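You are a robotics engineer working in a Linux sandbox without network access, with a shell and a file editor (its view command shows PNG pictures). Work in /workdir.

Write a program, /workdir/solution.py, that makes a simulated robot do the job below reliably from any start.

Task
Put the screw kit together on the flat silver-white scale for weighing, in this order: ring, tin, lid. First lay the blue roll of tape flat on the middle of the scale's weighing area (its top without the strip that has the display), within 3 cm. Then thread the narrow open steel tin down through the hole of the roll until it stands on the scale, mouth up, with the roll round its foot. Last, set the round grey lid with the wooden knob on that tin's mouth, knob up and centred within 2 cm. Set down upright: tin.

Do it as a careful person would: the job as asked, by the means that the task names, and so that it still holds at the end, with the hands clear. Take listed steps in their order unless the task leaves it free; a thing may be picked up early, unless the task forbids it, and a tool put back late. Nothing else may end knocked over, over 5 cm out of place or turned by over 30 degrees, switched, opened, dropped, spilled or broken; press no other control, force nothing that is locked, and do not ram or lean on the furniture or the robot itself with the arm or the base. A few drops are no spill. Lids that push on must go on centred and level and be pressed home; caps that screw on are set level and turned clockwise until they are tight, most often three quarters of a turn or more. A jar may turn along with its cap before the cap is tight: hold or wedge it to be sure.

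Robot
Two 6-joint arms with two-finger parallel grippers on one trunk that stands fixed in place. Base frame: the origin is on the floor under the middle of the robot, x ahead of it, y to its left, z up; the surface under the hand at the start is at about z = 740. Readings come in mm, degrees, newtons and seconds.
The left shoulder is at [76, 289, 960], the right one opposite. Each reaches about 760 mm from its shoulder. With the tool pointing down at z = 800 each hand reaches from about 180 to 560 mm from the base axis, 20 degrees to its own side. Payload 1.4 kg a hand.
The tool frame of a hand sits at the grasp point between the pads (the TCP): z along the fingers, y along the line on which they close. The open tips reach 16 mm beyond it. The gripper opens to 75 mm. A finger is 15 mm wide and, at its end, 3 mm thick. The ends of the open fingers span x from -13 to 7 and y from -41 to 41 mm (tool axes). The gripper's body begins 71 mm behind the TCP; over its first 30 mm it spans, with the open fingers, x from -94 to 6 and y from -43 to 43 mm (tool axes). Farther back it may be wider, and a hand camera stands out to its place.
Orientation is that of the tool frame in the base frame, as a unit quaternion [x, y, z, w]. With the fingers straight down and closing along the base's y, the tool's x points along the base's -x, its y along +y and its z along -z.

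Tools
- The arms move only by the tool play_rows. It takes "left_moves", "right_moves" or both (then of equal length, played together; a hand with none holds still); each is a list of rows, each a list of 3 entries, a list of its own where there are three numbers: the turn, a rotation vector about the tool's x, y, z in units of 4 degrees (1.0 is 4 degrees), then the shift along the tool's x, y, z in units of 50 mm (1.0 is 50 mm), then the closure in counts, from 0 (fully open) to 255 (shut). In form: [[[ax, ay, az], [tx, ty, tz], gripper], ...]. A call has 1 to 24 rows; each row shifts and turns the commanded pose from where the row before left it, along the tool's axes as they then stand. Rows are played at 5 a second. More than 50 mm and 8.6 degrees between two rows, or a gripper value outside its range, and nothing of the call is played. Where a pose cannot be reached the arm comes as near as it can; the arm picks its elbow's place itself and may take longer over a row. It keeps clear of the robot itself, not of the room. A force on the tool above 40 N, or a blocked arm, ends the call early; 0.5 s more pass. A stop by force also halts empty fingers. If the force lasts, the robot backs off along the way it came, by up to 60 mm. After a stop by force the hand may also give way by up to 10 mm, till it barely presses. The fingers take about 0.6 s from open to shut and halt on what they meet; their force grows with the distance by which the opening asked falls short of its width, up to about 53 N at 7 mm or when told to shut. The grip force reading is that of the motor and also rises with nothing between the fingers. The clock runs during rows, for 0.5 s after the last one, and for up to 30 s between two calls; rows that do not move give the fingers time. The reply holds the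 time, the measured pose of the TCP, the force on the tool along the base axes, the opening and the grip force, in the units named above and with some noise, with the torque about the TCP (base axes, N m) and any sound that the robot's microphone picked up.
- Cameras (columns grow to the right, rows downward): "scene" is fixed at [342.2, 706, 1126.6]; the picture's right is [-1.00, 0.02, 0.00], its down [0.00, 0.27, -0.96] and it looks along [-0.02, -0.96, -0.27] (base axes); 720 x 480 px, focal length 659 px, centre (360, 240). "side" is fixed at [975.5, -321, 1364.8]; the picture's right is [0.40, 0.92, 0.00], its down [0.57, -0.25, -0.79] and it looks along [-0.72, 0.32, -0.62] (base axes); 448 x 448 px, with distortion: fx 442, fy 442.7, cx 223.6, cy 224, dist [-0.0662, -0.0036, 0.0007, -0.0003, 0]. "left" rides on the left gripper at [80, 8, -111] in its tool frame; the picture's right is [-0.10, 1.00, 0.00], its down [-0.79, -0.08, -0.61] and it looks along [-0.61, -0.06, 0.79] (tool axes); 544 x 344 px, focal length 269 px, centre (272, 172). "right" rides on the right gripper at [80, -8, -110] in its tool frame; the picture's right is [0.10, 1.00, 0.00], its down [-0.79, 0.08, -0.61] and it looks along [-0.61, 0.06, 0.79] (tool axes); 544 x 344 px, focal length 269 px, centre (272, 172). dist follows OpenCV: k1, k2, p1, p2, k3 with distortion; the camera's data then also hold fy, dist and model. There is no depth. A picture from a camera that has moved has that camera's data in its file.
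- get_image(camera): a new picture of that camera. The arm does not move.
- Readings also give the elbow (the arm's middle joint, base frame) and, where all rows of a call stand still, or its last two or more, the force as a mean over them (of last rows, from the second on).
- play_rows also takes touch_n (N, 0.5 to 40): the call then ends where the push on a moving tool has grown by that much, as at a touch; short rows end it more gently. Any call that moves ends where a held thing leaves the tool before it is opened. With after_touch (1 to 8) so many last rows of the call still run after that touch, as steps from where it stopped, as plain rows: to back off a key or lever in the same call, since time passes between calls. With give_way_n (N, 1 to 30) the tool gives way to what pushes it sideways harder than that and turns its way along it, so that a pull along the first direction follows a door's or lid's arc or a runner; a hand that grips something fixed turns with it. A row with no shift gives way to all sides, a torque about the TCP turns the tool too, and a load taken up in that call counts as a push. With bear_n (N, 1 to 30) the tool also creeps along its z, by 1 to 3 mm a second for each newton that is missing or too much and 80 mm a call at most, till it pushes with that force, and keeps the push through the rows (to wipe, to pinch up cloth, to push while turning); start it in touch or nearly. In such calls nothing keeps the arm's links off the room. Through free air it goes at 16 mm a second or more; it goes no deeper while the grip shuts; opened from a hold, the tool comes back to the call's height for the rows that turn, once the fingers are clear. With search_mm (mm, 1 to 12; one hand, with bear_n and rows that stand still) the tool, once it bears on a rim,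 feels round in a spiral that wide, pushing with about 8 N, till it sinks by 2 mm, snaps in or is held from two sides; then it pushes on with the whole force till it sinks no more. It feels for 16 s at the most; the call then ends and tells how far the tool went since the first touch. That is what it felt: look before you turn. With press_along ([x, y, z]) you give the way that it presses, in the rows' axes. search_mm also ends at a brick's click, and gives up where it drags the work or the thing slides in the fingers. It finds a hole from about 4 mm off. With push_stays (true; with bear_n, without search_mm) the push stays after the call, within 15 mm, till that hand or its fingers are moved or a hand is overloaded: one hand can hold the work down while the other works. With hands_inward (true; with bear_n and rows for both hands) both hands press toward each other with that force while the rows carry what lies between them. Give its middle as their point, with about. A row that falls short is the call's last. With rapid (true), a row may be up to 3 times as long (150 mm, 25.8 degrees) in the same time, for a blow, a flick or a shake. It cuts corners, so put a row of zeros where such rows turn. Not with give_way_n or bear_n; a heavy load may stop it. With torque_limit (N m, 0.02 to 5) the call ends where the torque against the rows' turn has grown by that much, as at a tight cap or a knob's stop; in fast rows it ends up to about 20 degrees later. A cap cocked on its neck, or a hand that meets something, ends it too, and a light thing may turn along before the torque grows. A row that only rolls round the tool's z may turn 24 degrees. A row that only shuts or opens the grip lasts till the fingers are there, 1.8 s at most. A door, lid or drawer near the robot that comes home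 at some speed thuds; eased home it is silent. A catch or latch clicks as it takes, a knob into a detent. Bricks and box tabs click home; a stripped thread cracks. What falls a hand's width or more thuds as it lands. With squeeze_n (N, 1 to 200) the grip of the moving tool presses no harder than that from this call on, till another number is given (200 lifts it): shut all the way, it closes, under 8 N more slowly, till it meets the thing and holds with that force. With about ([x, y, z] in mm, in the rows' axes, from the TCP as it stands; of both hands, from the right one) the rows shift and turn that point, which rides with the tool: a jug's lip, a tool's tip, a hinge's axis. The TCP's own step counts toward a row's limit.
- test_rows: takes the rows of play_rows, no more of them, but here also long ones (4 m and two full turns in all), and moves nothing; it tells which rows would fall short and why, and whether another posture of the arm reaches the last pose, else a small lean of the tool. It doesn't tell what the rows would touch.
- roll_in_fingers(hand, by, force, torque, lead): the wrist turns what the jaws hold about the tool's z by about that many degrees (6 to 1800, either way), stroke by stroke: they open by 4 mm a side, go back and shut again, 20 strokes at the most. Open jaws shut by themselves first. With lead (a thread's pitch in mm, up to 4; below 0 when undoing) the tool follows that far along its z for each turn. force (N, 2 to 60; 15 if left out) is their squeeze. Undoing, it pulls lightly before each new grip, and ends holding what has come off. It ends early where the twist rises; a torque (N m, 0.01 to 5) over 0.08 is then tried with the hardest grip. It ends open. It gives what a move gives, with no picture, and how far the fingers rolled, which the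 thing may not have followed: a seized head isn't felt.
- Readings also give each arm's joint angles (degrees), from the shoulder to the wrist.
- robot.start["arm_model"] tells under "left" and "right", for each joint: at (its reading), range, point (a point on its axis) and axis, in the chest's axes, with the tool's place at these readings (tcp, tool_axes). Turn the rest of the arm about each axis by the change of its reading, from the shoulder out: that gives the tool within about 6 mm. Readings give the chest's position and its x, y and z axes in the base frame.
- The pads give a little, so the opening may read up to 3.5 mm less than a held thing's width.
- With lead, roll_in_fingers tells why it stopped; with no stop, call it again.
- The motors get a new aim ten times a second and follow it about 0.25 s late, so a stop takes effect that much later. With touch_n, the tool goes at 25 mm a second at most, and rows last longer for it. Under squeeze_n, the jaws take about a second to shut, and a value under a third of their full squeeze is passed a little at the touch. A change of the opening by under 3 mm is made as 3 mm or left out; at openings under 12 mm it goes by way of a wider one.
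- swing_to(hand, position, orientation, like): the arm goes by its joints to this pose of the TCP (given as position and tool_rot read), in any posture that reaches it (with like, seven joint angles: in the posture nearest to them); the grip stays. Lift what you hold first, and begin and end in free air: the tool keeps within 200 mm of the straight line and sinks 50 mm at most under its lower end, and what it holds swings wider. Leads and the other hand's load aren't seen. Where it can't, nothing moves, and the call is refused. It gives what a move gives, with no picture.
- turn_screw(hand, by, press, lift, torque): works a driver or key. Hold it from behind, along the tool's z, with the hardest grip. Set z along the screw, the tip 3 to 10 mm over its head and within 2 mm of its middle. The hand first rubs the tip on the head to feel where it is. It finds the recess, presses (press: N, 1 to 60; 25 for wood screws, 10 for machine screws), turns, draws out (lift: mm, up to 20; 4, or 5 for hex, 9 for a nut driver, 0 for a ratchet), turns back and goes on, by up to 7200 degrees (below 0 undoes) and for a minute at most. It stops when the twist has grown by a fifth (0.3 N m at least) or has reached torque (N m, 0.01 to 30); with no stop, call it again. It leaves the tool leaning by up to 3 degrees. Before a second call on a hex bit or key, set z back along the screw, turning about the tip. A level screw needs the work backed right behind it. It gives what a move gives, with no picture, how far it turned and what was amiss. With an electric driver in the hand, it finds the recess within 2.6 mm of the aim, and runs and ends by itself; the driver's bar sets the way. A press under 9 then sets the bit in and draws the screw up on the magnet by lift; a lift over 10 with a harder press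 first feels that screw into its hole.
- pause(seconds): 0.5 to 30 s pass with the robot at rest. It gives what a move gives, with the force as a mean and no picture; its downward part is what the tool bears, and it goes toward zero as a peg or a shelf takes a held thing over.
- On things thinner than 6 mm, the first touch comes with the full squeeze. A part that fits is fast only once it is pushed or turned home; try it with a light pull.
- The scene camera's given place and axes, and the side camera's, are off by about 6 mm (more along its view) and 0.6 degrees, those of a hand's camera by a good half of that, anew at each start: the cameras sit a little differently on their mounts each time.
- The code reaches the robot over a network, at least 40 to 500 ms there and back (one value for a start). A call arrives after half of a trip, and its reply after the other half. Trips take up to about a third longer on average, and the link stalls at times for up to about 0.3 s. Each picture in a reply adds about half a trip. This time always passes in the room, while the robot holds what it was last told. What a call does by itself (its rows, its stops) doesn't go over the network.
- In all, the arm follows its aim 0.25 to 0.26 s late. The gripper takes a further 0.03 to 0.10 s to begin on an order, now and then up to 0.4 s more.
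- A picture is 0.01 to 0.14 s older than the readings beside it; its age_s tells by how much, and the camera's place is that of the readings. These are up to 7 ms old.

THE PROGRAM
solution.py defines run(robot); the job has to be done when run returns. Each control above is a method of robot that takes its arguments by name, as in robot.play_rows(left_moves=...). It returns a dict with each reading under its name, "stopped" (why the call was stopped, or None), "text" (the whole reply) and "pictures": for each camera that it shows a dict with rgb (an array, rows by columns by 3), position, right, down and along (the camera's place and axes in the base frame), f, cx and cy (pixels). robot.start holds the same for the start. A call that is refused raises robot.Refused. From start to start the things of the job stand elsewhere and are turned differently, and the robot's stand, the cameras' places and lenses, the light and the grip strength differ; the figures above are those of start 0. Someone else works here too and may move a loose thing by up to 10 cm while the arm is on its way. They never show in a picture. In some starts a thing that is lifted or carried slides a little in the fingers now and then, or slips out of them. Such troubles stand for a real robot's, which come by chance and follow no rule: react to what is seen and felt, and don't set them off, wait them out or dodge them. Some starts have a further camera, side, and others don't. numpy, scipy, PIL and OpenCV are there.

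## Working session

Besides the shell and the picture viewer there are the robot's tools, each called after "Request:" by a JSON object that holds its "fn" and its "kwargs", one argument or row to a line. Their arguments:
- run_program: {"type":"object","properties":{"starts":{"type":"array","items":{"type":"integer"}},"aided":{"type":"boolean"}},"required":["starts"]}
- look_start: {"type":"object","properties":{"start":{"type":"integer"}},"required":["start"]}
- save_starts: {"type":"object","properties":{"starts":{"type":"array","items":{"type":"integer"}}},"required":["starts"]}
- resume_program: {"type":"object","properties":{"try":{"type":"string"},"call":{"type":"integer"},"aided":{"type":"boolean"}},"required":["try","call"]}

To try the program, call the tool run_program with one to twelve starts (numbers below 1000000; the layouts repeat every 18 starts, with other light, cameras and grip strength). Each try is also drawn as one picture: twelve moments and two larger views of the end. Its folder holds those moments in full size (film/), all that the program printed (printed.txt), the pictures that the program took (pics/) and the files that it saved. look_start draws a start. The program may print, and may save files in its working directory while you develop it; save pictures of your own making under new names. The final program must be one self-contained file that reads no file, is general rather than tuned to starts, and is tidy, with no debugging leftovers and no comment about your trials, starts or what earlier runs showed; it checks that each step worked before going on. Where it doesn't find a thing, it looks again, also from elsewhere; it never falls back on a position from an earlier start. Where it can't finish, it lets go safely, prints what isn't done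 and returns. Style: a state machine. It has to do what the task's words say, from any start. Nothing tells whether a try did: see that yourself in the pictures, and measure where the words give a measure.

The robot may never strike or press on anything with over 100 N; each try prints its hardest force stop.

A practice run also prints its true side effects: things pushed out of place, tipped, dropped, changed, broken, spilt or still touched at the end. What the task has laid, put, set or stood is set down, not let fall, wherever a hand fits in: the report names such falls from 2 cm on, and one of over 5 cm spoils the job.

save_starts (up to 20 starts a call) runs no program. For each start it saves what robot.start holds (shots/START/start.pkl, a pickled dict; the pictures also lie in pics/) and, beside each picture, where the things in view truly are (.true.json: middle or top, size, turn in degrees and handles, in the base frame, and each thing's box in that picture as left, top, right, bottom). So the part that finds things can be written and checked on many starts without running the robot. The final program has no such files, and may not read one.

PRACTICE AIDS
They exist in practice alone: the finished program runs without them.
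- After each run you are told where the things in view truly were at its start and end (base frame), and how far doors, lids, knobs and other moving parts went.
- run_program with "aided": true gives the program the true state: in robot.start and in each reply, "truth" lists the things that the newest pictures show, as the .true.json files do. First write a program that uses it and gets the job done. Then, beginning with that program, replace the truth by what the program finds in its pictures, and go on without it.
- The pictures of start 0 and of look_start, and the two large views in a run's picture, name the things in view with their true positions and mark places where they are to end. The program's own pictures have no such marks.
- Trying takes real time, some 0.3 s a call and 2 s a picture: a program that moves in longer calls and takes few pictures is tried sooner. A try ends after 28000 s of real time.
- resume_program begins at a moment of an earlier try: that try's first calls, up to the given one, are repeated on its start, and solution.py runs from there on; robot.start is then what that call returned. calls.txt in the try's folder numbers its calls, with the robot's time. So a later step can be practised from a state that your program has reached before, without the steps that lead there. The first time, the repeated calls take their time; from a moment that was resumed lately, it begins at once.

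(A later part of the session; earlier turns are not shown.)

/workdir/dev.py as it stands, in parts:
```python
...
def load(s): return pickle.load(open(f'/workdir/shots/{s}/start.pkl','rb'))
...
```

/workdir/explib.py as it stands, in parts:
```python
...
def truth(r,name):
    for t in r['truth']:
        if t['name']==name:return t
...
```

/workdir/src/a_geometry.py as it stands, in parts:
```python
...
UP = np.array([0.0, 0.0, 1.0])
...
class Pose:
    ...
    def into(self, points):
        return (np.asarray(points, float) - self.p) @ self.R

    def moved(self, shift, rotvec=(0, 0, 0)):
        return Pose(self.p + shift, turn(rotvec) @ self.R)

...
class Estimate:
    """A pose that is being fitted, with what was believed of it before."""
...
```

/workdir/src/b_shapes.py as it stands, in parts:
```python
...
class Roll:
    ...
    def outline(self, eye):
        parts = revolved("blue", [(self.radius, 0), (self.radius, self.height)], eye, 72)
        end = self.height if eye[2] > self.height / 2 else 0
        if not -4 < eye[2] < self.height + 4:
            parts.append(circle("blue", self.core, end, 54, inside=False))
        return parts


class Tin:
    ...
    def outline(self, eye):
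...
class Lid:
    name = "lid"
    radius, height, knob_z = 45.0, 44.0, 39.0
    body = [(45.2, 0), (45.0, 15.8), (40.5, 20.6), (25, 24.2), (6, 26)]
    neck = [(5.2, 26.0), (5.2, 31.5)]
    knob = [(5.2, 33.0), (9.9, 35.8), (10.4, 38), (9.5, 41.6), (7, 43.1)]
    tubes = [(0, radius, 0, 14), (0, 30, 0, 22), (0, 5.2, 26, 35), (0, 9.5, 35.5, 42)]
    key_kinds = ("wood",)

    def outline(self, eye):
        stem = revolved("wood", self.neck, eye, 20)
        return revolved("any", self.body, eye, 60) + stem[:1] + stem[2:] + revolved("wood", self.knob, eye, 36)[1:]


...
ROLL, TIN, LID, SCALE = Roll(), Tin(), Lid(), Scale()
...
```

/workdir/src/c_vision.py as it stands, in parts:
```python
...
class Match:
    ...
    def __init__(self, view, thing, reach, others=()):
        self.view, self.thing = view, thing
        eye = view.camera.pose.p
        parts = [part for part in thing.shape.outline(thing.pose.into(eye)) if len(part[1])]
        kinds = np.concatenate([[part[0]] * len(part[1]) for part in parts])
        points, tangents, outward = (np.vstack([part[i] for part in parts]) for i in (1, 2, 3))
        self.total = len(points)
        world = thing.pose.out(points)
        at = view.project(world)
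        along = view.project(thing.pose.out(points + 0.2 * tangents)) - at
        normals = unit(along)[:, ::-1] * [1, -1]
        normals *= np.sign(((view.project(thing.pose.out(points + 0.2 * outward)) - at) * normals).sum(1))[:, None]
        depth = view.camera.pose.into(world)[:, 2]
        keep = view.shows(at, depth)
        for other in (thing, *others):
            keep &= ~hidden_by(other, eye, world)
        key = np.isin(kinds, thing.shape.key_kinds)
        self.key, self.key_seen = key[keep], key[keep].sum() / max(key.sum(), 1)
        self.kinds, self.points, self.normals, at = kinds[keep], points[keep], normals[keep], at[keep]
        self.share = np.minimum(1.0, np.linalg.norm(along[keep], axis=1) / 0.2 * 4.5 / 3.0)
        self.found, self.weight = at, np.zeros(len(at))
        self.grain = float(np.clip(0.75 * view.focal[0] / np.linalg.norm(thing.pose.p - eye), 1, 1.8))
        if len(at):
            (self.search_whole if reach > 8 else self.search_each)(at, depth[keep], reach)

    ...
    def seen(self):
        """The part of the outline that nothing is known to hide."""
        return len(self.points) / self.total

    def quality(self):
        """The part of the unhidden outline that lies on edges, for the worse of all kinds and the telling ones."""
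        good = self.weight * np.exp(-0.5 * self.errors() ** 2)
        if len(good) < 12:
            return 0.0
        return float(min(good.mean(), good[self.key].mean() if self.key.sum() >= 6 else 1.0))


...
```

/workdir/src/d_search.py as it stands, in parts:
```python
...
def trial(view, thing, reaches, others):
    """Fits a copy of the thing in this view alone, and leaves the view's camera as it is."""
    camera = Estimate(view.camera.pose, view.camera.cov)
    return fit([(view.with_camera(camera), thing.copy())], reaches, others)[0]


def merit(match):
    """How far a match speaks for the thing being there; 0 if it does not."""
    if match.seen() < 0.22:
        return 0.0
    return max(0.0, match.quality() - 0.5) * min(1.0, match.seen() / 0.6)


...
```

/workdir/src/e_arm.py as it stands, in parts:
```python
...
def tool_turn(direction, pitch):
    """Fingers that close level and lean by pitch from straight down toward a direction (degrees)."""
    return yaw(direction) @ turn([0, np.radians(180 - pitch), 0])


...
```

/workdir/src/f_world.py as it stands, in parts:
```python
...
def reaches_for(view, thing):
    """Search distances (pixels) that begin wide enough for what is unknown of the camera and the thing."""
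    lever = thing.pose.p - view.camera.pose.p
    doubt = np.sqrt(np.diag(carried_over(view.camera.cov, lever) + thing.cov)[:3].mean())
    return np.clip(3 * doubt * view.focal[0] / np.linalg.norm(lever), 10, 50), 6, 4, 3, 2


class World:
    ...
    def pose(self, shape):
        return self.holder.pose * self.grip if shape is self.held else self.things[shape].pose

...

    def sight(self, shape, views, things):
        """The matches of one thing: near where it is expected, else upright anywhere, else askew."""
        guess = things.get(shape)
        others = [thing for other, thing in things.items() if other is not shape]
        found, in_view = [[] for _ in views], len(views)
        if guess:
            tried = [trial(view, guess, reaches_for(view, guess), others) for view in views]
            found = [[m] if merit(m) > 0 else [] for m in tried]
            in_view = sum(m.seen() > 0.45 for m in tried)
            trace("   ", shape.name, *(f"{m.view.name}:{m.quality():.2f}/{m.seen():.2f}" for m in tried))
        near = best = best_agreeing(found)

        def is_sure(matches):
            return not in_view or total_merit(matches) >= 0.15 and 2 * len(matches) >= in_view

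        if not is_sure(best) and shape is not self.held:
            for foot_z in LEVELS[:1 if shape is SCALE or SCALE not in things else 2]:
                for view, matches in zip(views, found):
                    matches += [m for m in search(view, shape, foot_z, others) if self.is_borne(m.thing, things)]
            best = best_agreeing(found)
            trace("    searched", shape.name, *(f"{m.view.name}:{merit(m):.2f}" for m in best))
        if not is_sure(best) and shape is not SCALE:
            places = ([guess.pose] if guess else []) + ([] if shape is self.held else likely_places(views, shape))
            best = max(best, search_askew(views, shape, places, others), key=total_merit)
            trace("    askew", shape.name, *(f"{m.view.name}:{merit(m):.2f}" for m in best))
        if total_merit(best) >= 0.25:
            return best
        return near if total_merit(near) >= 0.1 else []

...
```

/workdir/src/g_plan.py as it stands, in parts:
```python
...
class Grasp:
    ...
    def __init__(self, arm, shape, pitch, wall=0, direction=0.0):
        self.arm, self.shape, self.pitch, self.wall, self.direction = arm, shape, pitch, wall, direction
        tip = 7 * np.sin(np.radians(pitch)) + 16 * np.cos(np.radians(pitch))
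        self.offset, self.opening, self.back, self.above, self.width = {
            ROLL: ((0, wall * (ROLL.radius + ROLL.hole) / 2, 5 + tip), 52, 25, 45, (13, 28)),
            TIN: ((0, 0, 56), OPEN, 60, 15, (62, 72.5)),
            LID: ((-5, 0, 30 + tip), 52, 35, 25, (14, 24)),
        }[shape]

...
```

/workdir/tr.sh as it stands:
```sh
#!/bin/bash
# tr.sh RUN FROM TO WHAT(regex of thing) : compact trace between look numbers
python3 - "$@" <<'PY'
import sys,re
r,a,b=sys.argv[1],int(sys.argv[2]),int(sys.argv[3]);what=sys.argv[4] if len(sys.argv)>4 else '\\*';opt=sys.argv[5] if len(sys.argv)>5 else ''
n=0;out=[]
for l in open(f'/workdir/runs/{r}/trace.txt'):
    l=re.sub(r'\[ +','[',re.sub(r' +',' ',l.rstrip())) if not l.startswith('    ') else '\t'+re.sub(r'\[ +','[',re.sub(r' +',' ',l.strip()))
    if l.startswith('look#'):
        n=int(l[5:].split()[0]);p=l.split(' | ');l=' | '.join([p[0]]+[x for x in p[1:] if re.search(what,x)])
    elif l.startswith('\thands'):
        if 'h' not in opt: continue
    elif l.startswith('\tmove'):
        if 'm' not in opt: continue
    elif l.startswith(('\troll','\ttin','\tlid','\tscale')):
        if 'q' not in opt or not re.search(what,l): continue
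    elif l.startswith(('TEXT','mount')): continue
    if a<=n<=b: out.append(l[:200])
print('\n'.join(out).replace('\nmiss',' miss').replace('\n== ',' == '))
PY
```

View /workdir/runs/006_start2/film.png

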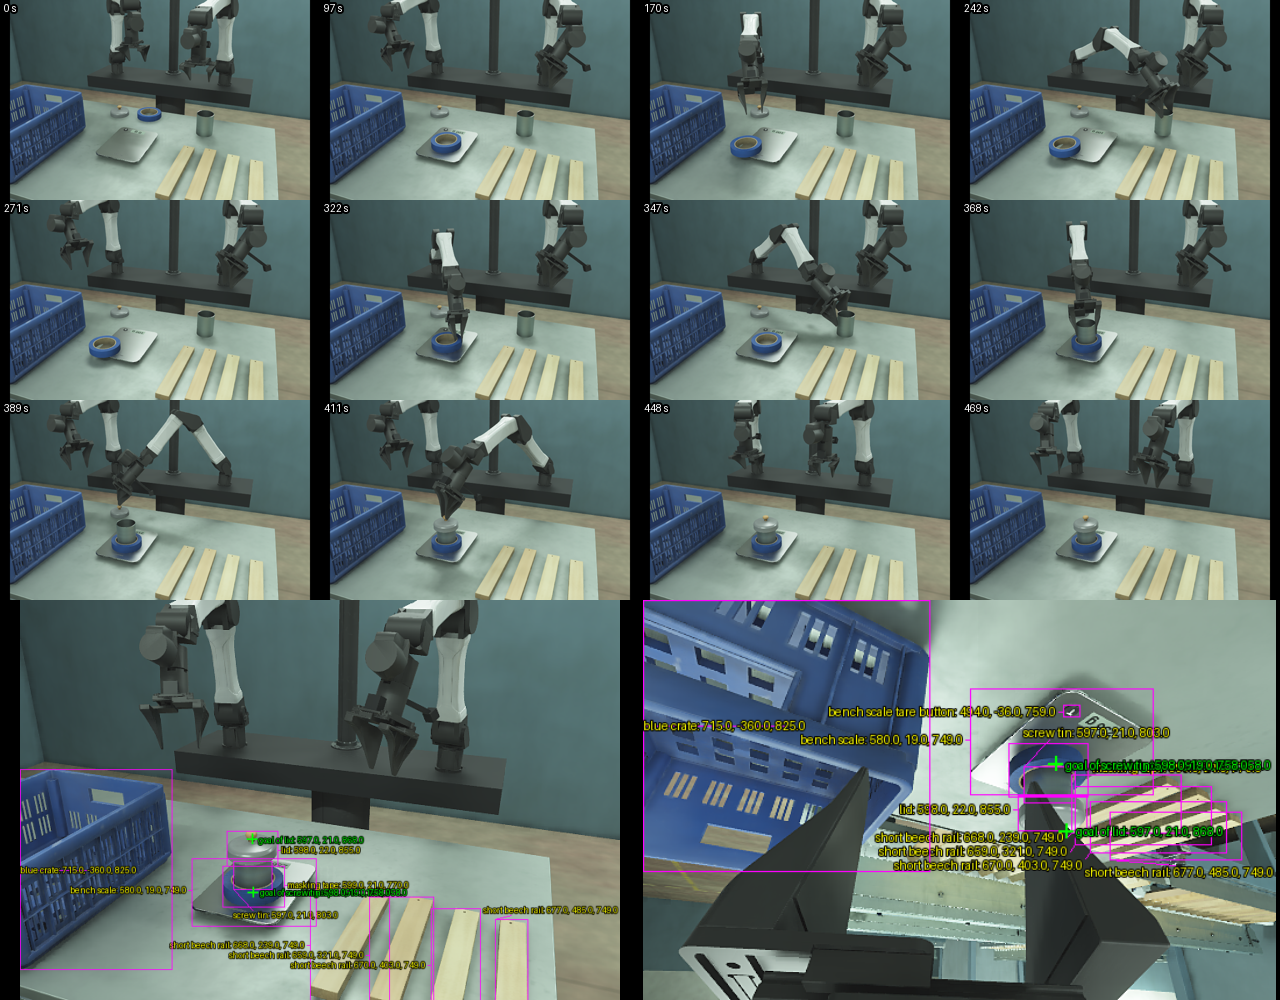

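```bash
cd /workdir && ./tr.sh 006_start2 22 26 'roll|tin' hm | cut -c1-260; echo; ./tr.sh 006_start2 44 72 'roll|tin' m | cut -c1-200
```

```text
look#22 t=116 | roll [605 22 770] 0 sdl d[5 2 0] T0 | tin [383 272 785] 0 slrd d[6 2 0] T0
	hands left [395.5 352.1 974.1] b[0. -0.1 0.3 -0.3 0.1 -0.7] [5.4 -1.6 -1.9] q[-19 7 99 66 56 -75] w51.5 right [383.2 271.7 795.5] b[-0.8 0.7 0.1 -0.7 -1. -2. ] [0.6 1.2 -0.7] q[60 65 59 5 82 -5] w75. miss [0.2 -0.1 0.5] == take
width 68.0
	move [0 0 18] err [-3.3 -5.2 -14. ] sag [0.2 -0.8 0.8 -0.4 -0.5 -0. ]
look#23 t=121 | roll [605 22 770] 0 sdl d[5 2 0] T0 | tin* [379 266 789] 2 slrd d[6 2 1] T2
	hands left [395.6 352.1 974.3] b[0.1 -0.1 0.3 -0.3 0.1 -0.7] [5.4 -1.7 -1.9] q[-19 7 99 66 56 -75] w51.5 right [379.8 266.8 799.6] b[-0.8 0.6 0.1 -0.6 -0.9 -2.1] [0.7 1.3 -0.7] q[60 64 58 9 82 -5] w6 miss [226.8 -242.9 14.1] 2.1 == carry
	move [226 -245 59] err [-3. 3. 4.5] sag [0.2 -1.7 0.3 -1. -0.6 0. ]
	searched roll of tape scene:0.46 side:0.48
look#24 t=127 | roll [654 -34 770] 0 sdl d[5 2 0] T0 | tin* [601 34 823] 3 sdr d[4 2 1] T3
	hands left [395.9 352.2 974.4] b[0.1 -0.1 0.3 -0.3 0.1 -0.7] [5.4 -1.6 -1.8] q[-19 7 99 66 56 -75] w51.5 right [599.7 31.9 847.5] b[0.1 2.1 0.2 -1.2 -1.3 -1.8] [4.8 0.3 -1.5] q[32 51 69 8 91 2] w68.0 miss [55. -68.8 -20.4] 2.8 == carry == carry
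	move [-217 238 -18] err [3.5 -0.8 -1.4] sag [-0. -0.8 -0.4 -1. -0.2 0. ]
look#25 t=134 | roll [654 -34 770] 0 sdl d[4 2 0] T0 | tin* [397 268 788] 4 sdl d[6 2 1] T4
	hands left [396. 352.3 974.5] b[0.1 -0.1 0.3 -0.3 0.1 -0.7] [5.4 -1.6 -1.8] q[-19 7 99 66 56 -75] w51.5 right [387.2 268.8 827.6] b[0.1 2.1 0.2 -1.2 -1.3 -1.8] [4.8 0.3 -1.5] q[59 59 59 9 84 -7] w67. miss [-16.6 3.4 -3.4] 4.0 == align
	move [-11 5 7] err [0. 0.5 -1.1] sag [0.3 -1.1 -0.1 -0.9 -0.4 0.4]
look#26 t=137 | roll [654 -34 770] 0 sdl d[4 2 0] T0 | tin* [383 271 793] 0 sdlr d[6 2 0] T0
	hands left [396.1 352.3 974.3] b[0.1 -0.1 0.3 -0.3 0.1 -0.7] [5.4 -1.6 -1.9] q[-19 7 99 66 56 -75] w51.5 right [382.8 271.7 850.2] b[-0.1 0.8 -0.4 -0.2 -0.7 -2.2] [6.4 -0.7 -0.3] q[60 61 54 16 83 -5] miss [0.6 0.8 -8.2] 0.1 == lower
	move [1 1 -3] err [-0.2 -0.3 0.8] sag [0.3 -1.3 -0.1 -1. -0.6 0.1]

look#44 t=229 | roll [607 23 770] 0 sdl d[5 2 0] T0 | tin* [380 267 789] 3 sdlr d[7 2 0] T2 miss [227.9 -241.9 13.9] 2.5 == carry
	move [227 -244 59] err [-2.7 2.4 3.8] sag [0.2 -1.7 0.3 -1.2 -0.5 0. ]
	searched roll of tape scene:0.45 side:0.47
look#45 t=235 | roll [657 -37 770] 0 sd d[5 2 0] T0 | tin* [604 32 827] 7 sdl d[5 2 1] T8 miss [48.3 -72.9 -24.2] 7.2 == carry == carry
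	move [-216 246 -22] err [3.8 -0.4 1. ] sag [0.1 -0.8 -0.8 -0.6 -0. -0.1]
look#46 t=242 | roll [657 -38 770] 0 sdl d[5 2 0] T0 | tin* [392 267 795] 2 sdlr d[6 2 1] T2 miss [-9.6 6.4 -10.4] 1.8 == align
	move [-8 4 0] err [-2. -1.6 -6.2] sag [0.4 -0.7 -1.1 -0.1 -0.4 0. ]
	move [2 2 6] err [1.1 0.9 3.8] sag [0.2 -1.5 -0.4 -1. -0.6 0.4]
look#47 t=246 | roll [657 -38 770] 0 sdl d[5 2 0] T0 | tin* [383 274 797] 0 sdlr d[6 2 1] T1 miss [0.4 -1.6 -12.2] 0.2
	move [1 -1 -2] err [-0.1 1.6 1.5] sag [0.4 -1.2 -0.4 -1. -0.5 0.3]
	move [0 -2 -2] err [-0.9 -0.8 -0.5] sag [0.3 -1.2 -0.3 -0.6 -0.3 0.3]
look#48 t=249 | roll [657 -38 770] 0 sdl d[5 2 0] T0 | tin* [383 271 795] 0 sdlr d[7 2 1] T0 miss [1.3 1.4 -9.9] 0.3
	move [1 1 0] err [-0.1 2.5 1.7] sag [0.4 -0.9 -0.9 -0.6 -0.4 0.3]
	move [0 -3 -2] err [0. 2. 1.5] sag [0.2 -0.7 -1.3 0.4 -0.4 0.2]
look#49 t=252 | roll [657 -38 770] 0 sdl d[5 2 0] T0 | tin* [384 274 797] 0 sdlr d[6 2 1] T1 miss [-0.8 -1.5 -11.8] 0.3 == lower
	move [0 -1 -7] err [-1.7 -1.9 -2.1] sag [0.2 -1.1 -0.3 -0.1 -0.4 0.3]
look#50 t=254 | roll [657 -38 770] 0 sdl d[5 2 0] T0 | tin* [382 269 787] 1 sdlr d[7 2 1] T1 miss [2.4 3.9 -2.1] 1.1
	move [1 2 -4] err [0.7 1.2 4.2] sag [0.2 -1.2 -0. -1.1 -0.4 0.2]
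look#51 t=256 | roll [657 -38 770] 0 sdl d[5 2 0] T0 | tin* [386 273 787] 1 sdlr d[7 2 1] T1 miss [-2.2 -1.1 -2. ] 0.6
	move [-2 0 -6] err [1.3 1.9 5. ] sag [0.3 -0.8 -0.2 -0.9 -0.5 0.1]
look#52 t=258 | roll [657 -38 770] 0 sdl d[5 2 0] T0 | tin* [386 274 787] 1 sdlr d[7 2 1] T1 miss [-2.7 -2.4 -1.8] 0.8
	move [-2 -1 -9] err [-0.6 4.4 8.9] sag [0.3 -0.6 0. -0.7 -0.5 0.1]
look#53 t=261 | roll [657 -38 770] 0 sdl d[5 2 0] T0 | tin* [387 275 787] 1 sdlr d[7 2 1] T1 miss [-3.3 -3.5 -1.9] 0.8 == release == withdraw
	move [-21 -56 35] err [0. 0.1 -7.4] sag [0.2 0. 0.3 -0.4 -0.5 -0. ]
	move [27 -531 114] err [-2.7 1.5 1.7] sag [0.2 -0.7 -0. 0.4 -0.5 0.1] == decide
look#54 t=271 | roll [657 -38 770] 0 sdl d[5 2 0] T0 | tin [385 275 785] 0 sdlr d[6 2 0] T0
plan roll of tape [604. 21.6 758. ] ('right', 46, 1, 34, np.float64(0.82)) == approach
	move [218 296 -82] err [2.4 0.2 -2.3] sag [0.2 0.3 -0.8 0.7 -0.4 -0.2]
look#55 t=296 | roll [657 -38 770] 0 sdlr d[5 2 0] T0 | tin [385 275 785] 0 sdl d[6 2 0] T0
	move [1 -2 -70] err [-0.9 -1.4 -0.7] sag [0.3 -0.5 0.1 0.4 -0.1 0.4]
look#56 t=300 | roll [657 -38 770] 0 sdlr d[5 2 0] T0 | tin [385 275 785] 0 sdl d[6 2 0] T0 == reach
	move [23 14 -23] err [0.1 1.1 0.3] sag [0.4 -0.2 -0.4 0.4 -0.4 -0.2]
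look#57 t=303 | roll [657 -38 770] 0 sdlr d[5 2 0] T0 | tin [385 275 785] 0 sdl d[6 2 0] T0 miss [-0.2 3.1 0.4]
	move [-2 2 -22] err [0.8 0.3 -0.2] sag [0.3 -0.3 -0.1 0.2 -0.3 0. ]
look#58 t=306 | roll [657 -38 770] 0 sdl d[5 2 0] T0 | tin [385 275 785] 0 sdl d[6 2 0] T0 miss [0.9 0.1 3.4] == take
width 17.9
	move [0 0 18] err [-2.3 -1.3 -4.1] sag [0.3 -0.8 0.2 0.2 -0.4 0.2]
look#59 t=311 | roll* [653 -38 783] 1 sdlr d[5 2 0] T1 | tin [385 275 785] 0 sdl d[6 2 0] T0 miss [-48.4 60. -12.6] 0.6 == carry
	move [-46 61 7] err [-2.9 -0. -3.3] sag [0.3 -0.8 -0.6 0.3 -0.4 0. ]
look#60 t=314 | roll* [601 22 786] 1 sdlr d[5 2 0] T1 | tin [385 275 785] 0 sdl d[6 2 0] T0 miss [3.3 0.2 -15.7] 1.1 == align
	move [3 1 -6] err [2.3 1.5 5.6] sag [0.4 -0.9 -0.7 -0.3 0.4 0.2]
	move [-2 -1 -6] err [-2. -0.6 -5.4] sag [0.3 -0.7 -0. -0.6 0.1 -0. ]
look#61 t=317 | roll* [602 20 775] 1 sdlr d[5 2 0] T0 | tin [385 275 785] 0 sdl d[6 2 0] T0 miss [2.2 1.8 -4.8] 0.6 == lower
	move [2 1 1] err [1.6 -0.9 2.4] sag [0.3 -1.1 -0.3 -0.6 -0. 0. ]
look#62 t=319 | roll* [604 23 778] 0 sdlr d[5 2 0] T0 | tin [385 275 785] 0 sdl d[6 2 0] T0 miss [0.4 -1. -7.4] 0.2
	move [0 -1 -9] err [1.1 1.6 2.8] sag [0.4 -0.9 -0.3 -0.7 -0.2 0.1]
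look#63 t=322 | roll* [605 23 771] 0 sdl d[6 2 0] T0 | tin [385 275 785] 0 sdl d[6 2 0] T0 miss [-0.4 -1.7 -0.7] 0.2 == release == withdraw
	move [0 0 50] err [2.8 1.9 5.2] sag [0.3 -0.9 0.2 -0.5 -0.3 0.1]
	move [-193 -373 142] err [-2.5 1.4 -0.8] sag [0.3 -0.5 0.1 0.4 -0.2 0.2] == decide
look#64 t=331 | roll [605 23 770] 0 sdlr d[6 2 0] T0 | tin [385 275 785] 0 sdlr d[6 2 0] T0
plan tin [604.7 23.3 758. ] ('right', 55, 0, 70, 0.08) == approach
	move [-29 526 -77] err [3.1 0.3 -2.8] sag [0. 0.1 -0.7 0.8 -0.6 -0.2]
look#65 t=339 | roll [605 23 770] 0 sdl d[6 2 0] T0 | tin [385 275 785] 0 sdlr d[6 2 0] T0
	move [-3 4 -80] err [-0.8 -1.3 -0.5] sag [0.3 -0.7 0.5 -0.1 -0.4 0.2]
look#66 t=343 | roll [605 23 770] 0 sdl d[6 2 0] T0 | tin [385 275 785] 0 sdlr d[6 2 0] T0 == reach
	move [11 33 -13] err [0.5 2. 2.2] sag [0.5 -0.6 -0. -0. -0.2 0.1]
	move [0 -2 -2] err [-0.8 0.9 0.7] sag [0.4 -0.7 0.5 -0.3 -0.1 0.4]
look#67 t=346 | roll [605 23 770] 0 sdl d[6 2 0] T0 | tin [385 275 785] 0 sdlr d[6 2 0] T0 miss [0.5 -0.2 2. ]
	move [9 26 2] err [0.3 0.5 -0.4] sag [0.3 -0.6 0.1 0.2 -0.3 0.2]
look#68 t=349 | roll [605 23 770] 0 sdl d[6 2 0] T0 | tin [386 275 785] 0 slrd d[7 2 0] T0 miss [0.2 0.7 0.1] == take
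width 67.5
	move [0 0 18] err [-2.2 -5.2 -11.7] sag [0.3 -0.8 0.7 -0.3 -0.3 0.2]
look#69 t=353 | roll [605 23 770] 0 sdl d[6 2 0] T0 | tin* [383 269 791] 2 sdlr d[6 1 1] T2 miss [221.9 -244.6 12.5] 1.9 == carry
	move [221 -246 57] err [-3.8 2.1 1.5] sag [0.4 -1.5 0.3 -1. -0.4 0.2]
look#70 t=359 | roll [605 23 770] 0 sdlr d[6 2 0] T0 | tin* [600 28 853] 2 sdlr d[5 2 0] T3 miss [3.2 -6.3 -50.4] 2.5 == align
	move [5 -5 -16] err [0.8 0.8 1.5] sag [0.1 -0.8 -0.6 -0.7 -0.3 0.2]
	move [-1 -1 -1] err [1.3 -0.2 1. ] sag [0.2 -0.8 -0.6 -0.5 -0.1 0.3]
look#71 t=362 | roll [605 23 770] 0 sdlr d[6 2 0] T0 | tin* [605 22 838] 0 sdlr d[5 2 0] T0 miss [-0.6 1.4 -35. ] 0.1 == lower
	move [-1 1 -19] err [-1.1 1.1 0. ] sag [0.2 -0.7 -0.7 -0.3 -0.5 0.2]
look#72 t=365 | roll [605 23 770] 0 sdlr d[6 2 0] T0 | tin* [605 22 818] 0 sdlr d[6 3 0] T0 miss [0.3 2.2 -15.2] 0.4
	move [0 2 -12] err [-1.5 0.3 -2.5] sag [0. -0.7 -0.4 -1.2 -0.5 -0. ]
```

```bash
cd /workdir && cat > t18.py <<'E'
import pickle,glob,numpy as np,sys
from scipy.spatial.transform import Rotation as Ro
np.set_printoptions(precision=0,suppress=True,linewidth=200)
N={'roll of tape':'masking tape','tin':'screw tin','lid':'lid'}
for f in sorted(glob.glob('runs/*/log.pkl')):
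    if not any(a in f for a in sys.argv[1:]): continue
    L=pickle.load(open(f,'rb'));print(f)
    held=None;truth={};last=None;out=''
    for e in L:
        if e[0]=='call':
            r=e[3]
            if e[1] in('start','get_image'):
                for t in r.get('truth',[]): truth[t['name']]=t
            if 'left_position' in r: rd=r
            if r.get('stopped') and held: out+=f" STOP[{r['stopped'][8:17]} {'left' if 'left the' in r['stopped'] else r['stopped'][17:60]}] z={r[held[0]+'_position'][2]:.0f} t={r['clock']-t0:.0f}"
        elif e[0]=='pick':
            held=(e[1],N[e[2]]);last=None;out=f'  {e[2][:4]} {e[1]}:';t0=rd['clock']
            p=np.array(truth[held[1]]['centre'])-rd[held[0]+'_position'];last=p
        elif e[0]=='drop':
            print(out);held=None
        elif e[0]=='look' and held:
            p=np.array(truth[held[1]]['centre'])-rd[held[0]+'_position']
            out+=f" {p[2]-last[2]:.0f}";last=p
            if truth[held[1]]['tilt']>5: out+=f"(T{truth[held[1]]['tilt']})"
    if held: print(out)
E
python3 t18.py 005 006 | cut -c1-170
```

```text
runs/005_start1/log.pkl
runs/005_start4/log.pkl
runs/006_start2/log.pkl
  roll left: -0 STOP[in row 8  left] z=812 t=5
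  roll left: -0 -1 0 1 0
  tin right: -1 -29 -16 -0 -0 0
  roll right: 0 -4 1 0 1
  tin right: -2 -25(T8) -11 -0 1 0 -0 -0 2 0
  roll right: -1 -1 1 1 -0
  tin right: -1 4 0 -0 0
  lid left: 0 3 0 -1 0
runs/006_start3/log.pkl
  roll right: -1 -1 0 -1 1
  tin right: -1 -29(T12) 0(T9) -2 0 1 -0 0
  roll right: -1 1 2 -0 0
  tin right: -0 2 -2 1 1 -0 1
  lid left: -1 STOP[in row 13 left] z=910 t=7
  lid left: -2(T13) STOP[in row 6  left] z=894 t=6
  lid left: -1(T12) -2 -1 1 1 -0 0
runs/006_start5/log.pkl
  roll left: 0 1 0 0 0
  tin right: -1 3 -1 1 -0 0 1 -0
  lid left: -1 3 0 -0 -1 2 0
runs/006_start6/log.pkl
  roll right: 0 -1 -1 1 0
  tin right: -2 4 -0 1 -1 0
  lid right: -0 -1 0 1 -0 1
  lid left: 2 -4 -0 0 -0 0 2
  lid left: -2 2 -0 -0 1
runs/006_start7/log.pkl
  roll right: 0 -1 -0 0 0
  tin right: -1 2 1 -1 1 0
  lid left: -0 5 -1 1 1
runs/006_start9/log.pkl
  roll left: 0 -3 -1 0 2
  tin left: -1 -2 0 -1 1 -0
  lid left: -2 3 -0 1 -1 1 0 -1 -1 1 1 -0 1 -1 -1 -0 1 -0 -0 2 -0 -2 0 0 1 -0 1 -0 -2 0 1 -1 1 1 -0 -2 -1 0 -1 0
  lid left: -1 3 1 -1 1 -2 2 -2 0 0 -0 1 -0 -0 -1 1 0 -0 1 -1 1 -2 0 1 -0 0 1 0 -3 2 0 -0 0 -0 0 -1 -0 -1 0 1 1 0
  lid left: -1 2 -1 -1 2 0 0 1 -0 -2 2 -1 0 1 0 -1 -1 0 2 1 -3 1 0 1 -0 1 -2 -1 2 -1 1 1 -0 -2 -1 1 0 -0
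  lid left: -2 3 3 -2 0 -0 0 0 -1 0 -0 0 1 -0 1 -2 -1 0 1 0 1 0 -0 -0 -1 2 0 -0 1 0 -1 -0 2 -2 0 0 0 -2 -1 -0 -1 2 1 0 1
  lid left: -0 3 -1 0 1 -0 0 -0 -1 2 -0 1 0 1 -0 -1 -0 1 0 0 1 -0 -2 1 0 -0 1 0 0 -2 -1 1 0 0 0 0 -2 -1 -0 1 -0 -0 1
  lid left: -1 2 -0 0 0 -1 2 -1 -1 1 0 -1 1 1 -3 0 1 -1 1 -0 0 -2 -0 0 2 -1 0 0 0 -2 -1 1 0 1 -0 1 -2 -1 0 -1 1 1 1
  lid left: -1 2 1 -1 1 -0 1 -2 0 1 -0 1 1 0 -1 -1 2 -1 1 0 0 -2 -0 1 0 1 -0 -0 -0 -0 0 0 0 1 0 -2 -0 -2 -0 2 0 1 -0
```

```bash
cd /workdir && ./tr.sh 006_start6 24 90 'tin|lid' | cut -c1-190 | awk 'NR<=60'; echo ======; ./tr.sh 006_start3 50 90 'lid' | cut -c1-170 | grep -v '^look.*miss \[.*\]$' | head -40
```

```text
look#24 t=124 | tin [662 -31 803] 0 sdlr d[10 0 0] T0 | lid [392 -200 762] 0 sdlr d[12 0 0] T0
plan lid [662.2 -30.8 833. ] ('right', 55, 0, 47, np.float64(0.23)) == approach
look#25 t=132 | tin [662 -31 803] 0 sdl d[10 0 0] T0 | lid [392 -200 762] 0 sdl d[12 0 0] T0
look#26 t=135 | tin [662 -31 803] 0 sdlr d[10 0 0] T0 | lid [392 -200 762] 0 sdlr d[12 0 0] T0 == reach
look#27 t=139 | tin [662 -31 803] 0 sdlr d[10 0 0] T0 | lid [392 -200 762] 0 sdlr d[12 0 0] T0 miss [0.7 0.2 0.7]
look#28 t=143 | tin [662 -31 803] 0 sdlr d[10 0 0] T0 | lid [391 -200 762] 0 sdl d[11 0 0] T0 miss [-0.1 1.7 -1.1] == take
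width 20.0
look#29 t=148 | tin [662 -31 803] 0 sdlr d[10 0 0] T0 | lid* [391 -202 778] 1 sdl d[12 0 1] T0 miss [271.3 170.2 77.5] 1.3 == carry
look#30 t=154 | tin [662 -31 803] 0 sdlr d[10 0 0] T0 | lid* [657 -30 886] 2 sdr d[10 1 2] T2 miss [5.4 0.3 -31.1] 1.9 == align
look#31 t=157 | tin [662 -30 803] 0 sdlr d[10 1 0] T0 | lid* [661 -28 881] 0 drsl d[10 0 2] T1 miss [0.7 -2.5 -25.5] 0.2 == lower
look#32 t=160 | tin [662 -29 803] 0 sl d[10 2 0] T0 | lid* [662 -30 857] 0 sdl d[10 1 1] T1 miss [-0.1 0.8 -2. ] 0.5
look#33 t=162 | tin [661 -29 803] 0 s d[9 2 0] T0 | lid* [664 -30 857] 1 sdl d[10 0 1] T1 miss [-2.6 0.6 -1.7] 0.7
	searched tin
	askew tin scene:0.20 left:0.20
look#34 t=164 | tin [664 -34 815] 23 sl d[12 -3 12] T0 | lid* [664 -30 857] 1 sdlr d[10 0 1] T1 miss [-8.6 11.6 14.3] 1.0 == release == withdraw == decide
look#35 t=179 | tin [665 -34 815] 23 sl d[13 -3 12] T0 | lid [664 -30 856] 0 sdlr d[10 0 1] T0
plan lid [391.9 -200.2 740. ] ('right', 52, 0, 24, np.float64(0.14)) == approach
look#36 t=190 | tin [665 -34 814] 25 sl d[13 -3 11] T0 | lid [664 -30 856] 1 sdlr d[10 0 1] T0
look#37 t=193 | tin [665 -34 813] 27 sl d[13 -3 10] T0 | lid [664 -30 856] 1 sdl d[10 0 1] T0 == reach == withdraw == decide
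look#38 t=200 | tin [664 -34 813] 28 sl d[12 -3 10] T0 | lid [664 -30 856] 0 sdlr d[10 0 1] T0
plan lid [391.9 -200.2 740. ] ('left', 58, 0, -29, np.float64(0.42)) == approach
look#39 t=213 | tin [664 -34 813] 29 s d[12 -3 10] T0 | lid [664 -30 856] 0 sdlr d[10 0 1] T0
look#40 t=216 | tin [662 -31 814] 29 sl d[10 0 11] T0 | lid [664 -30 856] 0 sdlr d[10 0 1] T0 == reach
look#41 t=220 | tin [663 -33 813] 30 sl d[11 -2 10] T0 | lid [664 -29 857] 0 sdl d[10 1 2] T0 miss [-0.1 1.8 0.7]
look#42 t=223 | tin [663 -33 813] 31 s d[11 -2 10] T0 | lid [664 -30 856] 0 sdlr d[10 0 1] T0 miss [-2.5 1.4 -2.3] == take
STOPPED stopped in row 2 (left hand): the held thing left the tool; the commanded pose is now the measured one == recover == decide
look#43 t=233 | tin [662 -31 813] 29 sl d[10 0 10] T0 | lid [662 -29 856] 0 sdlr d[10 1 1] T0
plan lid [391.9 -200.2 740. ] ('left', 58, 0, -29, np.float64(0.32)) == approach
look#44 t=247 | tin [663 -31 813] 31 sl d[11 0 10] T0 | lid [662 -29 856] 0 sdlr d[10 1 1] T0
look#45 t=250 | tin [662 -30 813] 30 s d[10 1 10] T0 | lid [662 -29 856] 0 sdlr d[10 1 1] T0 == reach
look#46 t=254 | tin [664 -33 812] 31 sl d[12 -2 9] T0 | lid [662 -29 856] 0 sdlr d[10 1 1] T0 miss [-0.3 1.1 1.6]
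look#47 t=258 | tin [662 -31 814] 28 sl d[10 0 11] T0 | lid [662 -29 856] 0 sdlr d[10 1 1] T0 miss [-2.2 -0.4 0.3] == take
width 19.8
look#48 t=263 | tin [661 -30 815] 28 s d[9 1 12] T0 | lid* [658 -28 867] 1 sdlr d[8 0 -3] T1 miss [-266.1 -172.8 -105.4] 1.1 == carry
	searched tin scene:0.30 side:0.29 right:0.20
look#49 t=270 | tin [662 -30 803] 0 sdr d[10 1 0] T0 | lid* [396 -194 783] 0 dlr d[11 1 2] T0 miss [-4.3 -5.9 -21.2] 0.1 == align
look#50 t=273 | tin [662 -30 803] 0 sdr d[10 1 0] T0 | lid* [393 -200 771] 0 dlr d[11 0 2] T0 miss [-1.3 -0.8 -9.3] 0.2 == lower
look#51 t=275 | tin [662 -30 803] 0 sdr d[10 1 0] T0 | lid* [392 -201 768] 0 dlr d[12 1 2] T0 miss [0.2 0.9 -6.3] 0.4
look#52 t=278 | tin [662 -30 803] 0 sdr d[10 1 0] T0 | lid* [393 -204 765] 1 dlr d[12 1 3] T1 miss [-0.9 3.9 -2.7] 0.8
look#53 t=280 | tin [662 -30 803] 0 sdr d[10 1 0] T0 | lid* [393 -204 765] 1 dlr d[12 1 3] T1 miss [-1. 4.1 -2.7] 0.8
look#54 t=283 | tin [662 -30 803] 0 sdr d[10 1 0] T0 | lid* [395 -207 765] 2 dlr d[12 0 2] T1 miss [-2.5 6.1 -2.6] 1.7 == release == withdraw == decide
look#55 t=293 | tin [662 -30 803] 0 sdlr d[10 1 0] T0 | lid [394 -203 762] 0 sdlr d[12 3 0] T0
plan lid [661.9 -29.7 833. ] ('left', 58, 0, -56, np.float64(0.41)) == approach
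look#56 t=303 | tin [662 -30 803] 0 sdr d[10 1 0] T0 | lid [394 -203 762] 0 sdr d[12 3 0] T0
look#57 t=307 | tin [662 -30 803] 0 sdr d[10 1 0] T0 | lid [394 -203 762] 0 sdlr d[12 3 0] T0 == reach
look#58 t=311 | tin [662 -30 803] 0 sdr d[10 1 0] T0 | lid [394 -203 762] 0 sdlr d[12 3 0] T0 miss [-0.2 -0.4 2. ]
look#59 t=315 | tin [662 -30 803] 0 sdr d[10 1 0] T0 | lid [394 -204 762] 0 dlr d[12 2 0] T0 miss [-3.2 -1.5 -2.2] == take
STOPPED stopped in row 1 (left hand): the held thing left the tool; the commanded pose is now the measured one == recover == decide
look#60 t=326 | tin [662 -30 803] 0 sdlr d[10 1 0] T0 | lid [395 -203 762] 0 sdlr d[12 2 0] T0
plan lid [661.9 -29.6 833. ] ('left', 58, 0, -56, np.float64(0.38)) == approach
look#61 t=336 | tin [662 -29 803] 0 sdr d[10 2 0] T0 | lid [395 -203 762] 0 sdr d[12 2 0] T0
look#62 t=339 | tin [662 -29 803] 0 sdr d[10 2 0] T0 | lid [395 -203 762] 0 sdlr d[12 2 0] T0 == reach
look#63 t=343 | tin [662 -29 803] 0 sdr d[10 2 0] T0 | lid [395 -203 762] 0 sdlr d[12 2 0] T0 miss [-1.3 -0.8 0.5]
look#64 t=346 | tin [662 -29 803] 0 sdr d[10 2 0] T0 | lid [395 -203 762] 0 dlr d[12 2 0] T0 miss [-0.6 0.2 0.4] == take
width 19.8
look#65 t=351 | tin [662 -29 803] 0 sdr d[10 2 0] T0 | lid* [393 -202 777] 1 dlr d[11 1 1] T1 miss [268.9 172.1 77.7] 0.7 == carry
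look#66 t=357 | tin [662 -29 803] 0 sdlr d[10 2 0] T0 | lid* [660 -36 892] 1 sdlr d[10 1 1] T1 miss [2.4 7.1 -36.5] 1.5 == align
look#67 t=361 | tin [661 -29 803] 0 sdlr d[9 2 0] T0 | lid* [665 -29 883] 1 dlr d[11 1 2] T0 miss [-3.5 0. -27.6] 0.6
look#68 t=364 | tin [661 -29 803] 0 sdlr d[9 2 0] T0 | lid* [662 -29 879] 0 sdlr d[10 1 1] T0 miss [-0.8 -0.4 -24. ] 0.3 == lower
look#69 t=366 | tin [662 -29 803] 0 sdrl d[10 2 0] T0 | lid* [661 -29 860] 0 sdlr d[11 1 1] T0 miss [1. -0. -5.2] 0.3
======
look#50 t=379 | lid [384 -193 762] 0 sdlr d[4 7 0] T0 == reach
look#52 t=389 | lid [384 -192 762] 0 sdlr d[4 8 0] T0 miss [-0. 2.5 -0.7] == take
width 19.4
look#53 t=395 | lid* [380 -191 773] 4 sdlr d[4 7 0] T2 miss [271.3 167.2 82.3] 4.2 == carry
STOPPED stopped in row 13 (left hand): the held thing left the tool; the commanded pose is now the measured one == recover == decide
	searched lid scene:0.03 left:0.08
	askew lid scene:0.35 side:0.26 left:0.20 right:0.28
look#54 t=409 | lid [513 -116 773] 14 sdlr d[3 7 1] T13
plan lid [651.9 -22.4 833. ] ('left', 58, 0, -42, np.float64(0.1)) == approach
look#55 t=426 | lid [513 -116 773] 14 sdrl d[3 7 1] T13
look#56 t=430 | lid [513 -116 773] 13 sdlr d[3 7 1] T13 == reach
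look#58 t=440 | lid [514 -116 772] 13 sdlr d[4 7 0] T13 miss [-1.3 1.4 0.3] == take
width 19.8
look#59 t=447 | lid* [511 -117 785] 13 sdlr d[4 7 1] T13 miss [137.9 91.6 69.7] 12.6 == carry
STOPPED stopped in row 6 (left hand): the held thing left the tool; the commanded pose is now the measured one == recover == decide
	searched lid side:0.08
	askew lid scene:0.38 side:0.26 left:0.09 right:0.30
look#60 t=460 | lid [500 -124 772] 12 sdlr d[3 6 1] T12
plan lid [651.9 -22.4 833. ] ('left', 58, 0, -43, 0.1) == approach
look#61 t=472 | lid [500 -123 772] 12 sdrl d[3 7 1] T12
look#62 t=476 | lid [500 -124 772] 12 sdlr d[3 6 1] T12 == reach
look#64 t=486 | lid [500 -124 772] 12 sdlr d[3 6 1] T12 miss [-2.2 2.2 -2.2] == take
STOPPED stopped in row 2 (left hand): the held thing left the tool; the commanded pose is now the measured one == recover == decide
look#65 t=497 | lid [499 -123 772] 12 sdlr d[3 7 1] T12
plan lid [651.9 -22.3 833. ] ('left', 58, 0, -44, 0.1) == approach
look#66 t=506 | lid [499 -123 772] 12 sdrl d[3 7 1] T12
look#67 t=510 | lid [499 -124 771] 12 sdlr d[3 6 0] T12 == reach
look#69 t=520 | lid [499 -124 771] 12 sdlr d[3 6 0] T12 miss [0.8 2.5 0.7] == take
width 19.8
look#70 t=526 | lid* [496 -122 782] 12 sdlr d[4 7 0] T12 miss [152.7 97.1 72.2] 11.8 == carry
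look#71 t=531 | lid* [650 -27 895] 0 sdlr d[3 6 1] T0 miss [1.5 4. -39.6] 0.3 == align
look#72 t=535 | lid* [651 -23 879] 0 sdlr d[2 6 1] T1 miss [-0.4 1.6 -23.7] 0.4 == lower
look#73 t=539 | lid* [650 -22 862] 0 sdlr d[2 6 1] T0 miss [1.1 -0.5 -7. ] 0.5
	searched tin
	askew tin
look#74 t=543 | lid* [653 -24 857] 0 sdlr d[2 6 1] T1 miss [-1.8 2.2 -1.5] 0.3
look#75 t=552 | lid* [656 -25 857] 1 sdlr d[2 6 1] T1 miss [-5. 2.9 -2.1] 1.2
look#76 t=555 | lid* [656 -24 856] 0 sdlr d[2 7 1] T0 miss [-5.1 2.5 -1.4] 0.1 == release == withdraw == decide
	searched tin
	askew tin scene:0.04 left:0.03
```

```bash
cd /workdir && cat > t19.py <<'E'
import pickle,sys,numpy as np
for run in sys.argv[1:]:
    L=[e for e in pickle.load(open(f'runs/{run}/log.pkl','rb')) if e[0]=='call' and e[1] in('play_rows','swing_to','get_image')]
    for i,e in enumerate(L):
        if e[3].get('stopped'):
            print(run)
            for f in L[i-1:i+5]:
                r=f[3]
                if f[1]=='get_image': continue
                side='left' if 'left_moves' in f[2] or f[2].get('hand')=='left' else 'right'
                rows=f[2].get(side+'_moves',[])
                print('  ',f[1],side,len(rows),rows and round(rows[-1][2]),{k:v for k,v in f[2].items() if k in('squeeze_n',)},'t',r['clock'],r[side+'_position'],'w',r[side+'_width'],'g',r[side+'_grasp_force'],'F',r[side+'_wrist_force'],(r['stopped'] or '')[:30])
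E
python3 t19.py 006_start6 006_start3 006_start2; grep -n TEXT runs/006_start6/trace.txt | cut -c1-250 | sort -k2 | uniq -f1 -c | head
```

```text
006_start6
   play_rows left 4 255 {'squeeze_n': 35.0} t 226.6 [661.3, -31.6, 884.4] w 0.0 g 19.4 F [1.8, -1.7, 0.2] stopped in row 2 (left hand): 
   play_rows left 7 255 {} t 228.6 [661.0, -31.3, 926.0] w 0.0 g 18.7 F [-0.3, 0.2, -0.1] 
   play_rows left 14 0 {} t 232.1 [443.1, 297.7, 976.8] w 75.0 g 0.0 F [-3.4, -2.1, -3.9] 
   swing_to left 0 [] {} t 232.8 [443.1, 297.0, 976.9] w 75.0 g 0.0 F [0.5, 0.2, 0.1] 
006_start6
   play_rows left 4 255 {'squeeze_n': 35.0} t 318.6 [391.8, -207.6, 792.6] w 0.0 g 13.9 F [-0.3, -0.4, -0.6] stopped in row 1 (left hand): 
   play_rows left 7 255 {} t 320.6 [391.8, -206.4, 840.2] w 0.0 g 14.3 F [0.4, -0.8, -1.5] 
   play_rows left 20 0 {} t 325.2 [447.7, 300.8, 977.3] w 75.0 g 0.0 F [-4.6, -1.1, -1.6] 
   swing_to left 0 [] {} t 326.1 [447.6, 300.4, 977.4] w 75.0 g 0.0 F [-0.1, 0.3, -0.8] 
006_start3
   play_rows left 20 255 {} t 401.1 [532.0, -101.7, 910.5] w 0.0 g 44.2 F [0.5, 0.3, -1.2] stopped in row 13 (left hand):
   play_rows left 4 255 {} t 402.7 [531.9, -101.8, 910.6] w 0.0 g 43.7 F [-0.2, 0.6, 0.8] 
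   play_rows left 7 255 {} t 404.8 [530.3, -101.0, 957.1] w 0.0 g 44.0 F [-4.9, 3.7, -1.7] 
   play_rows left 14 0 {} t 408.4 [445.0, 296.4, 985.7] w 74.8 g 0.0 F [-5.8, -1.8, -2.3] 
   swing_to left 0 [] {} t 409.3 [444.9, 296.0, 986.0] w 74.8 g 0.0 F [0.2, 0.0, -0.2] 
006_start3
   play_rows left 13 255 {} t 451.1 [531.8, -105.2, 894.1] w 0.0 g 9.2 F [-0.2, 0.1, 0.0] stopped in row 6 (left hand): 
   play_rows left 4 255 {} t 452.7 [531.8, -105.3, 894.2] w 0.0 g 8.9 F [0.4, 0.2, -0.6] 
   play_rows left 7 255 {} t 454.8 [531.0, -104.1, 940.7] w 0.0 g 8.2 F [-0.2, -0.1, -2.3] 
   play_rows left 15 0 {} t 458.6 [440.3, 299.2, 983.5] w 75.0 g 0.1 F [-4.1, -2.2, -2.2] 
   swing_to left 0 [] {} t 459.5 [440.3, 298.9, 983.7] w 75.0 g 0.0 F [0.1, -0.3, 0.2] 
006_start3
   play_rows left 4 255 {'squeeze_n': 35.0} t 490.0 [489.9, -139.0, 811.7] w 0.0 g 0.0 F [-0.8, 0.1, -0.1] stopped in row 2 (left hand): 
   play_rows left 7 255 {} t 492.2 [489.9, -136.9, 857.3] w 0.0 g 0.0 F [-2.4, 2.2, -2.3] 
   play_rows left 17 0 {} t 496.3 [438.5, 302.5, 983.6] w 74.6 g 0.1 F [-4.0, -1.7, -2.1] 
   swing_to left 0 [] {} t 497.2 [438.4, 302.2, 983.8] w 74.6 g 0.1 F [-0.5, 0.2, 1.2] 
006_start2
   play_rows left 17 255 {} t 43.1 [450.1, 33.9, 812.2] w 0.0 g 44.1 F [0.3, -0.5, -0.7] stopped in row 8 (left hand): 
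   play_rows left 4 255 {} t 44.5 [450.1, 34.0, 812.1] w 0.0 g 44.4 F [-0.1, -0.6, 0.4] 
   play_rows left 7 255 {} t 46.5 [448.6, 35.1, 858.8] w 0.0 g 44.4 F [-0.1, 0.3, -2.7] 
   play_rows left 14 0 {} t 49.9 [387.3, 346.6, 979.9] w 74.5 g 0.0 F [-2.3, -3.1, -1.4] 
   swing_to left 0 [] {} t 50.7 [387.3, 346.3, 980.0] w 74.5 g 0.2 F [-0.2, -0.7, 0.2] 
      1 541:TEXT ['stopped in row 1 (left hand): the held thing left the tool; the commanded pose is now the measured one']
      1 385:TEXT ['stopped in row 2 (left hand): the held thing left the tool; the commanded pose is now the measured one']
```

```bash
cd /workdir && cp -r src src_006 && python3 - <<'E'
import re
def sub(f,a,b,n=1):
    s=open('src/'+f).read()
    assert s.count(a)>=1,(f,a)
    open('src/'+f,'w').write(s.replace(a,b) if n==0 else s.replace(a,b,n))

# shapes
sub('b_shapes.py','radius, height, knob_z = 45.0, 44.0, 39.0','radius, height, knob_z, knob_waist = 45.0, 44.0, 39.0, 38.0')
sub('b_shapes.py','tubes = [(0, radius, 0, 14), (0, 30, 0, 22), (0, 5.2, 26, 35), (0, 9.5, 35.5, 42)]',
    'tubes = [(0, radius, 0, 15.5), (0, 39.5, 0, 20), (0, 24, 0, 23.5), (0, 5.2, 26, 35), (0, 9.5, 35.5, 42)]')

# vision: an outline may be empty
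sub('c_vision.py','''        parts = [part for part in thing.shape.outline(thing.pose.into(eye)) if len(part[1])]
        kinds = np.concatenate([[part[0]] * len(part[1]) for part in parts])
''','''        parts = thing.shape.outline(thing.pose.into(eye))
        kinds = np.array([part[0] for part in parts for _ in part[1]], str)
''')
sub('c_vision.py','self.total = len(points)','self.total = max(len(points), 1)')

# world: a second try from where the thing has gone
sub('f_world.py','''            tried = [trial(view, guess, reaches_for(view, guess), others) for view in views]
            found = [[m] if merit(m) > 0 else [] for m in tried]
            in_view = sum(m.seen() > 0.45 for m in tried)
''','''            tried = self.track(guess, views, others)
            found = [[m] if merit(m) > 0 else [] for m in tried]
            in_view = sum(m.seen() > 0.45 and m.key_seen > 0.3 for m in tried)
''')
sub('f_world.py','''    def sight(self, shape, views, things):
''','''    def track(self, guess, views, others):
        """In each view the best match near the guess; a held thing may also have slid down in the fingers."""
        def near(pose):
            thing = Estimate(pose, guess.prior_cov, guess.shape)
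            return [trial(view, thing, reaches_for(view, thing), others) for view in views]

        tried = near(guess.pose)
        if guess.shape is self.held and np.median([m.quality() for m in tried if m.seen() > 0.3] or 0) < 0.72:
            tried = max([tried] + [near(guess.pose.moved(-UP * slide)) for slide in (15, 30)], key=total_merit)
        lead = max(tried, key=merit)
        if merit(lead) > 0 and np.linalg.norm(lead.thing.pose.p - guess.pose.p) > 8:
            tried = [max(pair, key=merit) for pair in zip(tried, near(lead.thing.pose))]
        return tried

    def sight(self, shape, views, things):
''')

# grasp of the knob by the middle of the pads
sub('g_plan.py','''        tip = 7 * np.sin(np.radians(pitch)) + 16 * np.cos(np.radians(pitch))
''','''        tip = -(tool_turn(0, pitch) @ (7, 0, 16))[2]
        knob = tool_turn(0, pitch) @ (0, 0, 8.5)
''')
sub('g_plan.py','LID: ((-5, 0, 30 + tip), 52, 35, 25, (14, 24)),','LID: (UP * LID.knob_waist - knob, 52, 35, 25, (14, 24)),')
E
grep -n "def route" -A18 src/g_plan.py >/dev/null; cat > t20.py <<'E'
import pickle,glob,numpy as np,sys
np.set_printoptions(precision=0,suppress=True,linewidth=200)
N={'roll of tape':'masking tape','tin':'screw tin','lid':'lid'}
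for f in sorted(glob.glob('runs/*/log.pkl')):
    if not any(a in f for a in sys.argv[1:]): continue
    L=pickle.load(open(f,'rb'));held=None;truth={};n=0;dropped=None
    for e in L:
        if e[0]=='call' and e[1] in('start','get_image'):
            for t in e[3].get('truth',[]):
                o=truth.get(t['name'])
                if o and t['name'] not in(held,dropped) and np.linalg.norm(np.subtract(t['centre'],o['centre']))>8: print(f[5:-8],'look',n+1,t['name'],o['centre'],'->',t['centre'],'held',held)
                truth[t['name']]=t
        elif e[0]=='pick': held=N[e[2]]
        elif e[0]=='drop': dropped,held=held,None
        elif e[0]=='look': n=e[1];dropped=None
E
python3 t20.py 005 006
```

```text
006_start2 look 1 short beech rail [668.0, 239.0, 749.0] -> [659.0, 321.0, 749.0] held None
006_start2 look 1 short beech rail [659.0, 321.0, 749.0] -> [670.0, 403.0, 749.0] held NoneTraceback (most recent call last):
  File "/workdir/t20.py", line 11, in <module>
    if o and t['name'] not in(held,dropped) and np.linalg.norm(np.subtract(t['centre'],o['centre']))>8: print(f[5:-8],'look',n+1,t['name'],o['centre'],'->',t['centre'],'held',held)
                                                                           ~^^^^^^^^^^
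KeyError: 'centre'
```

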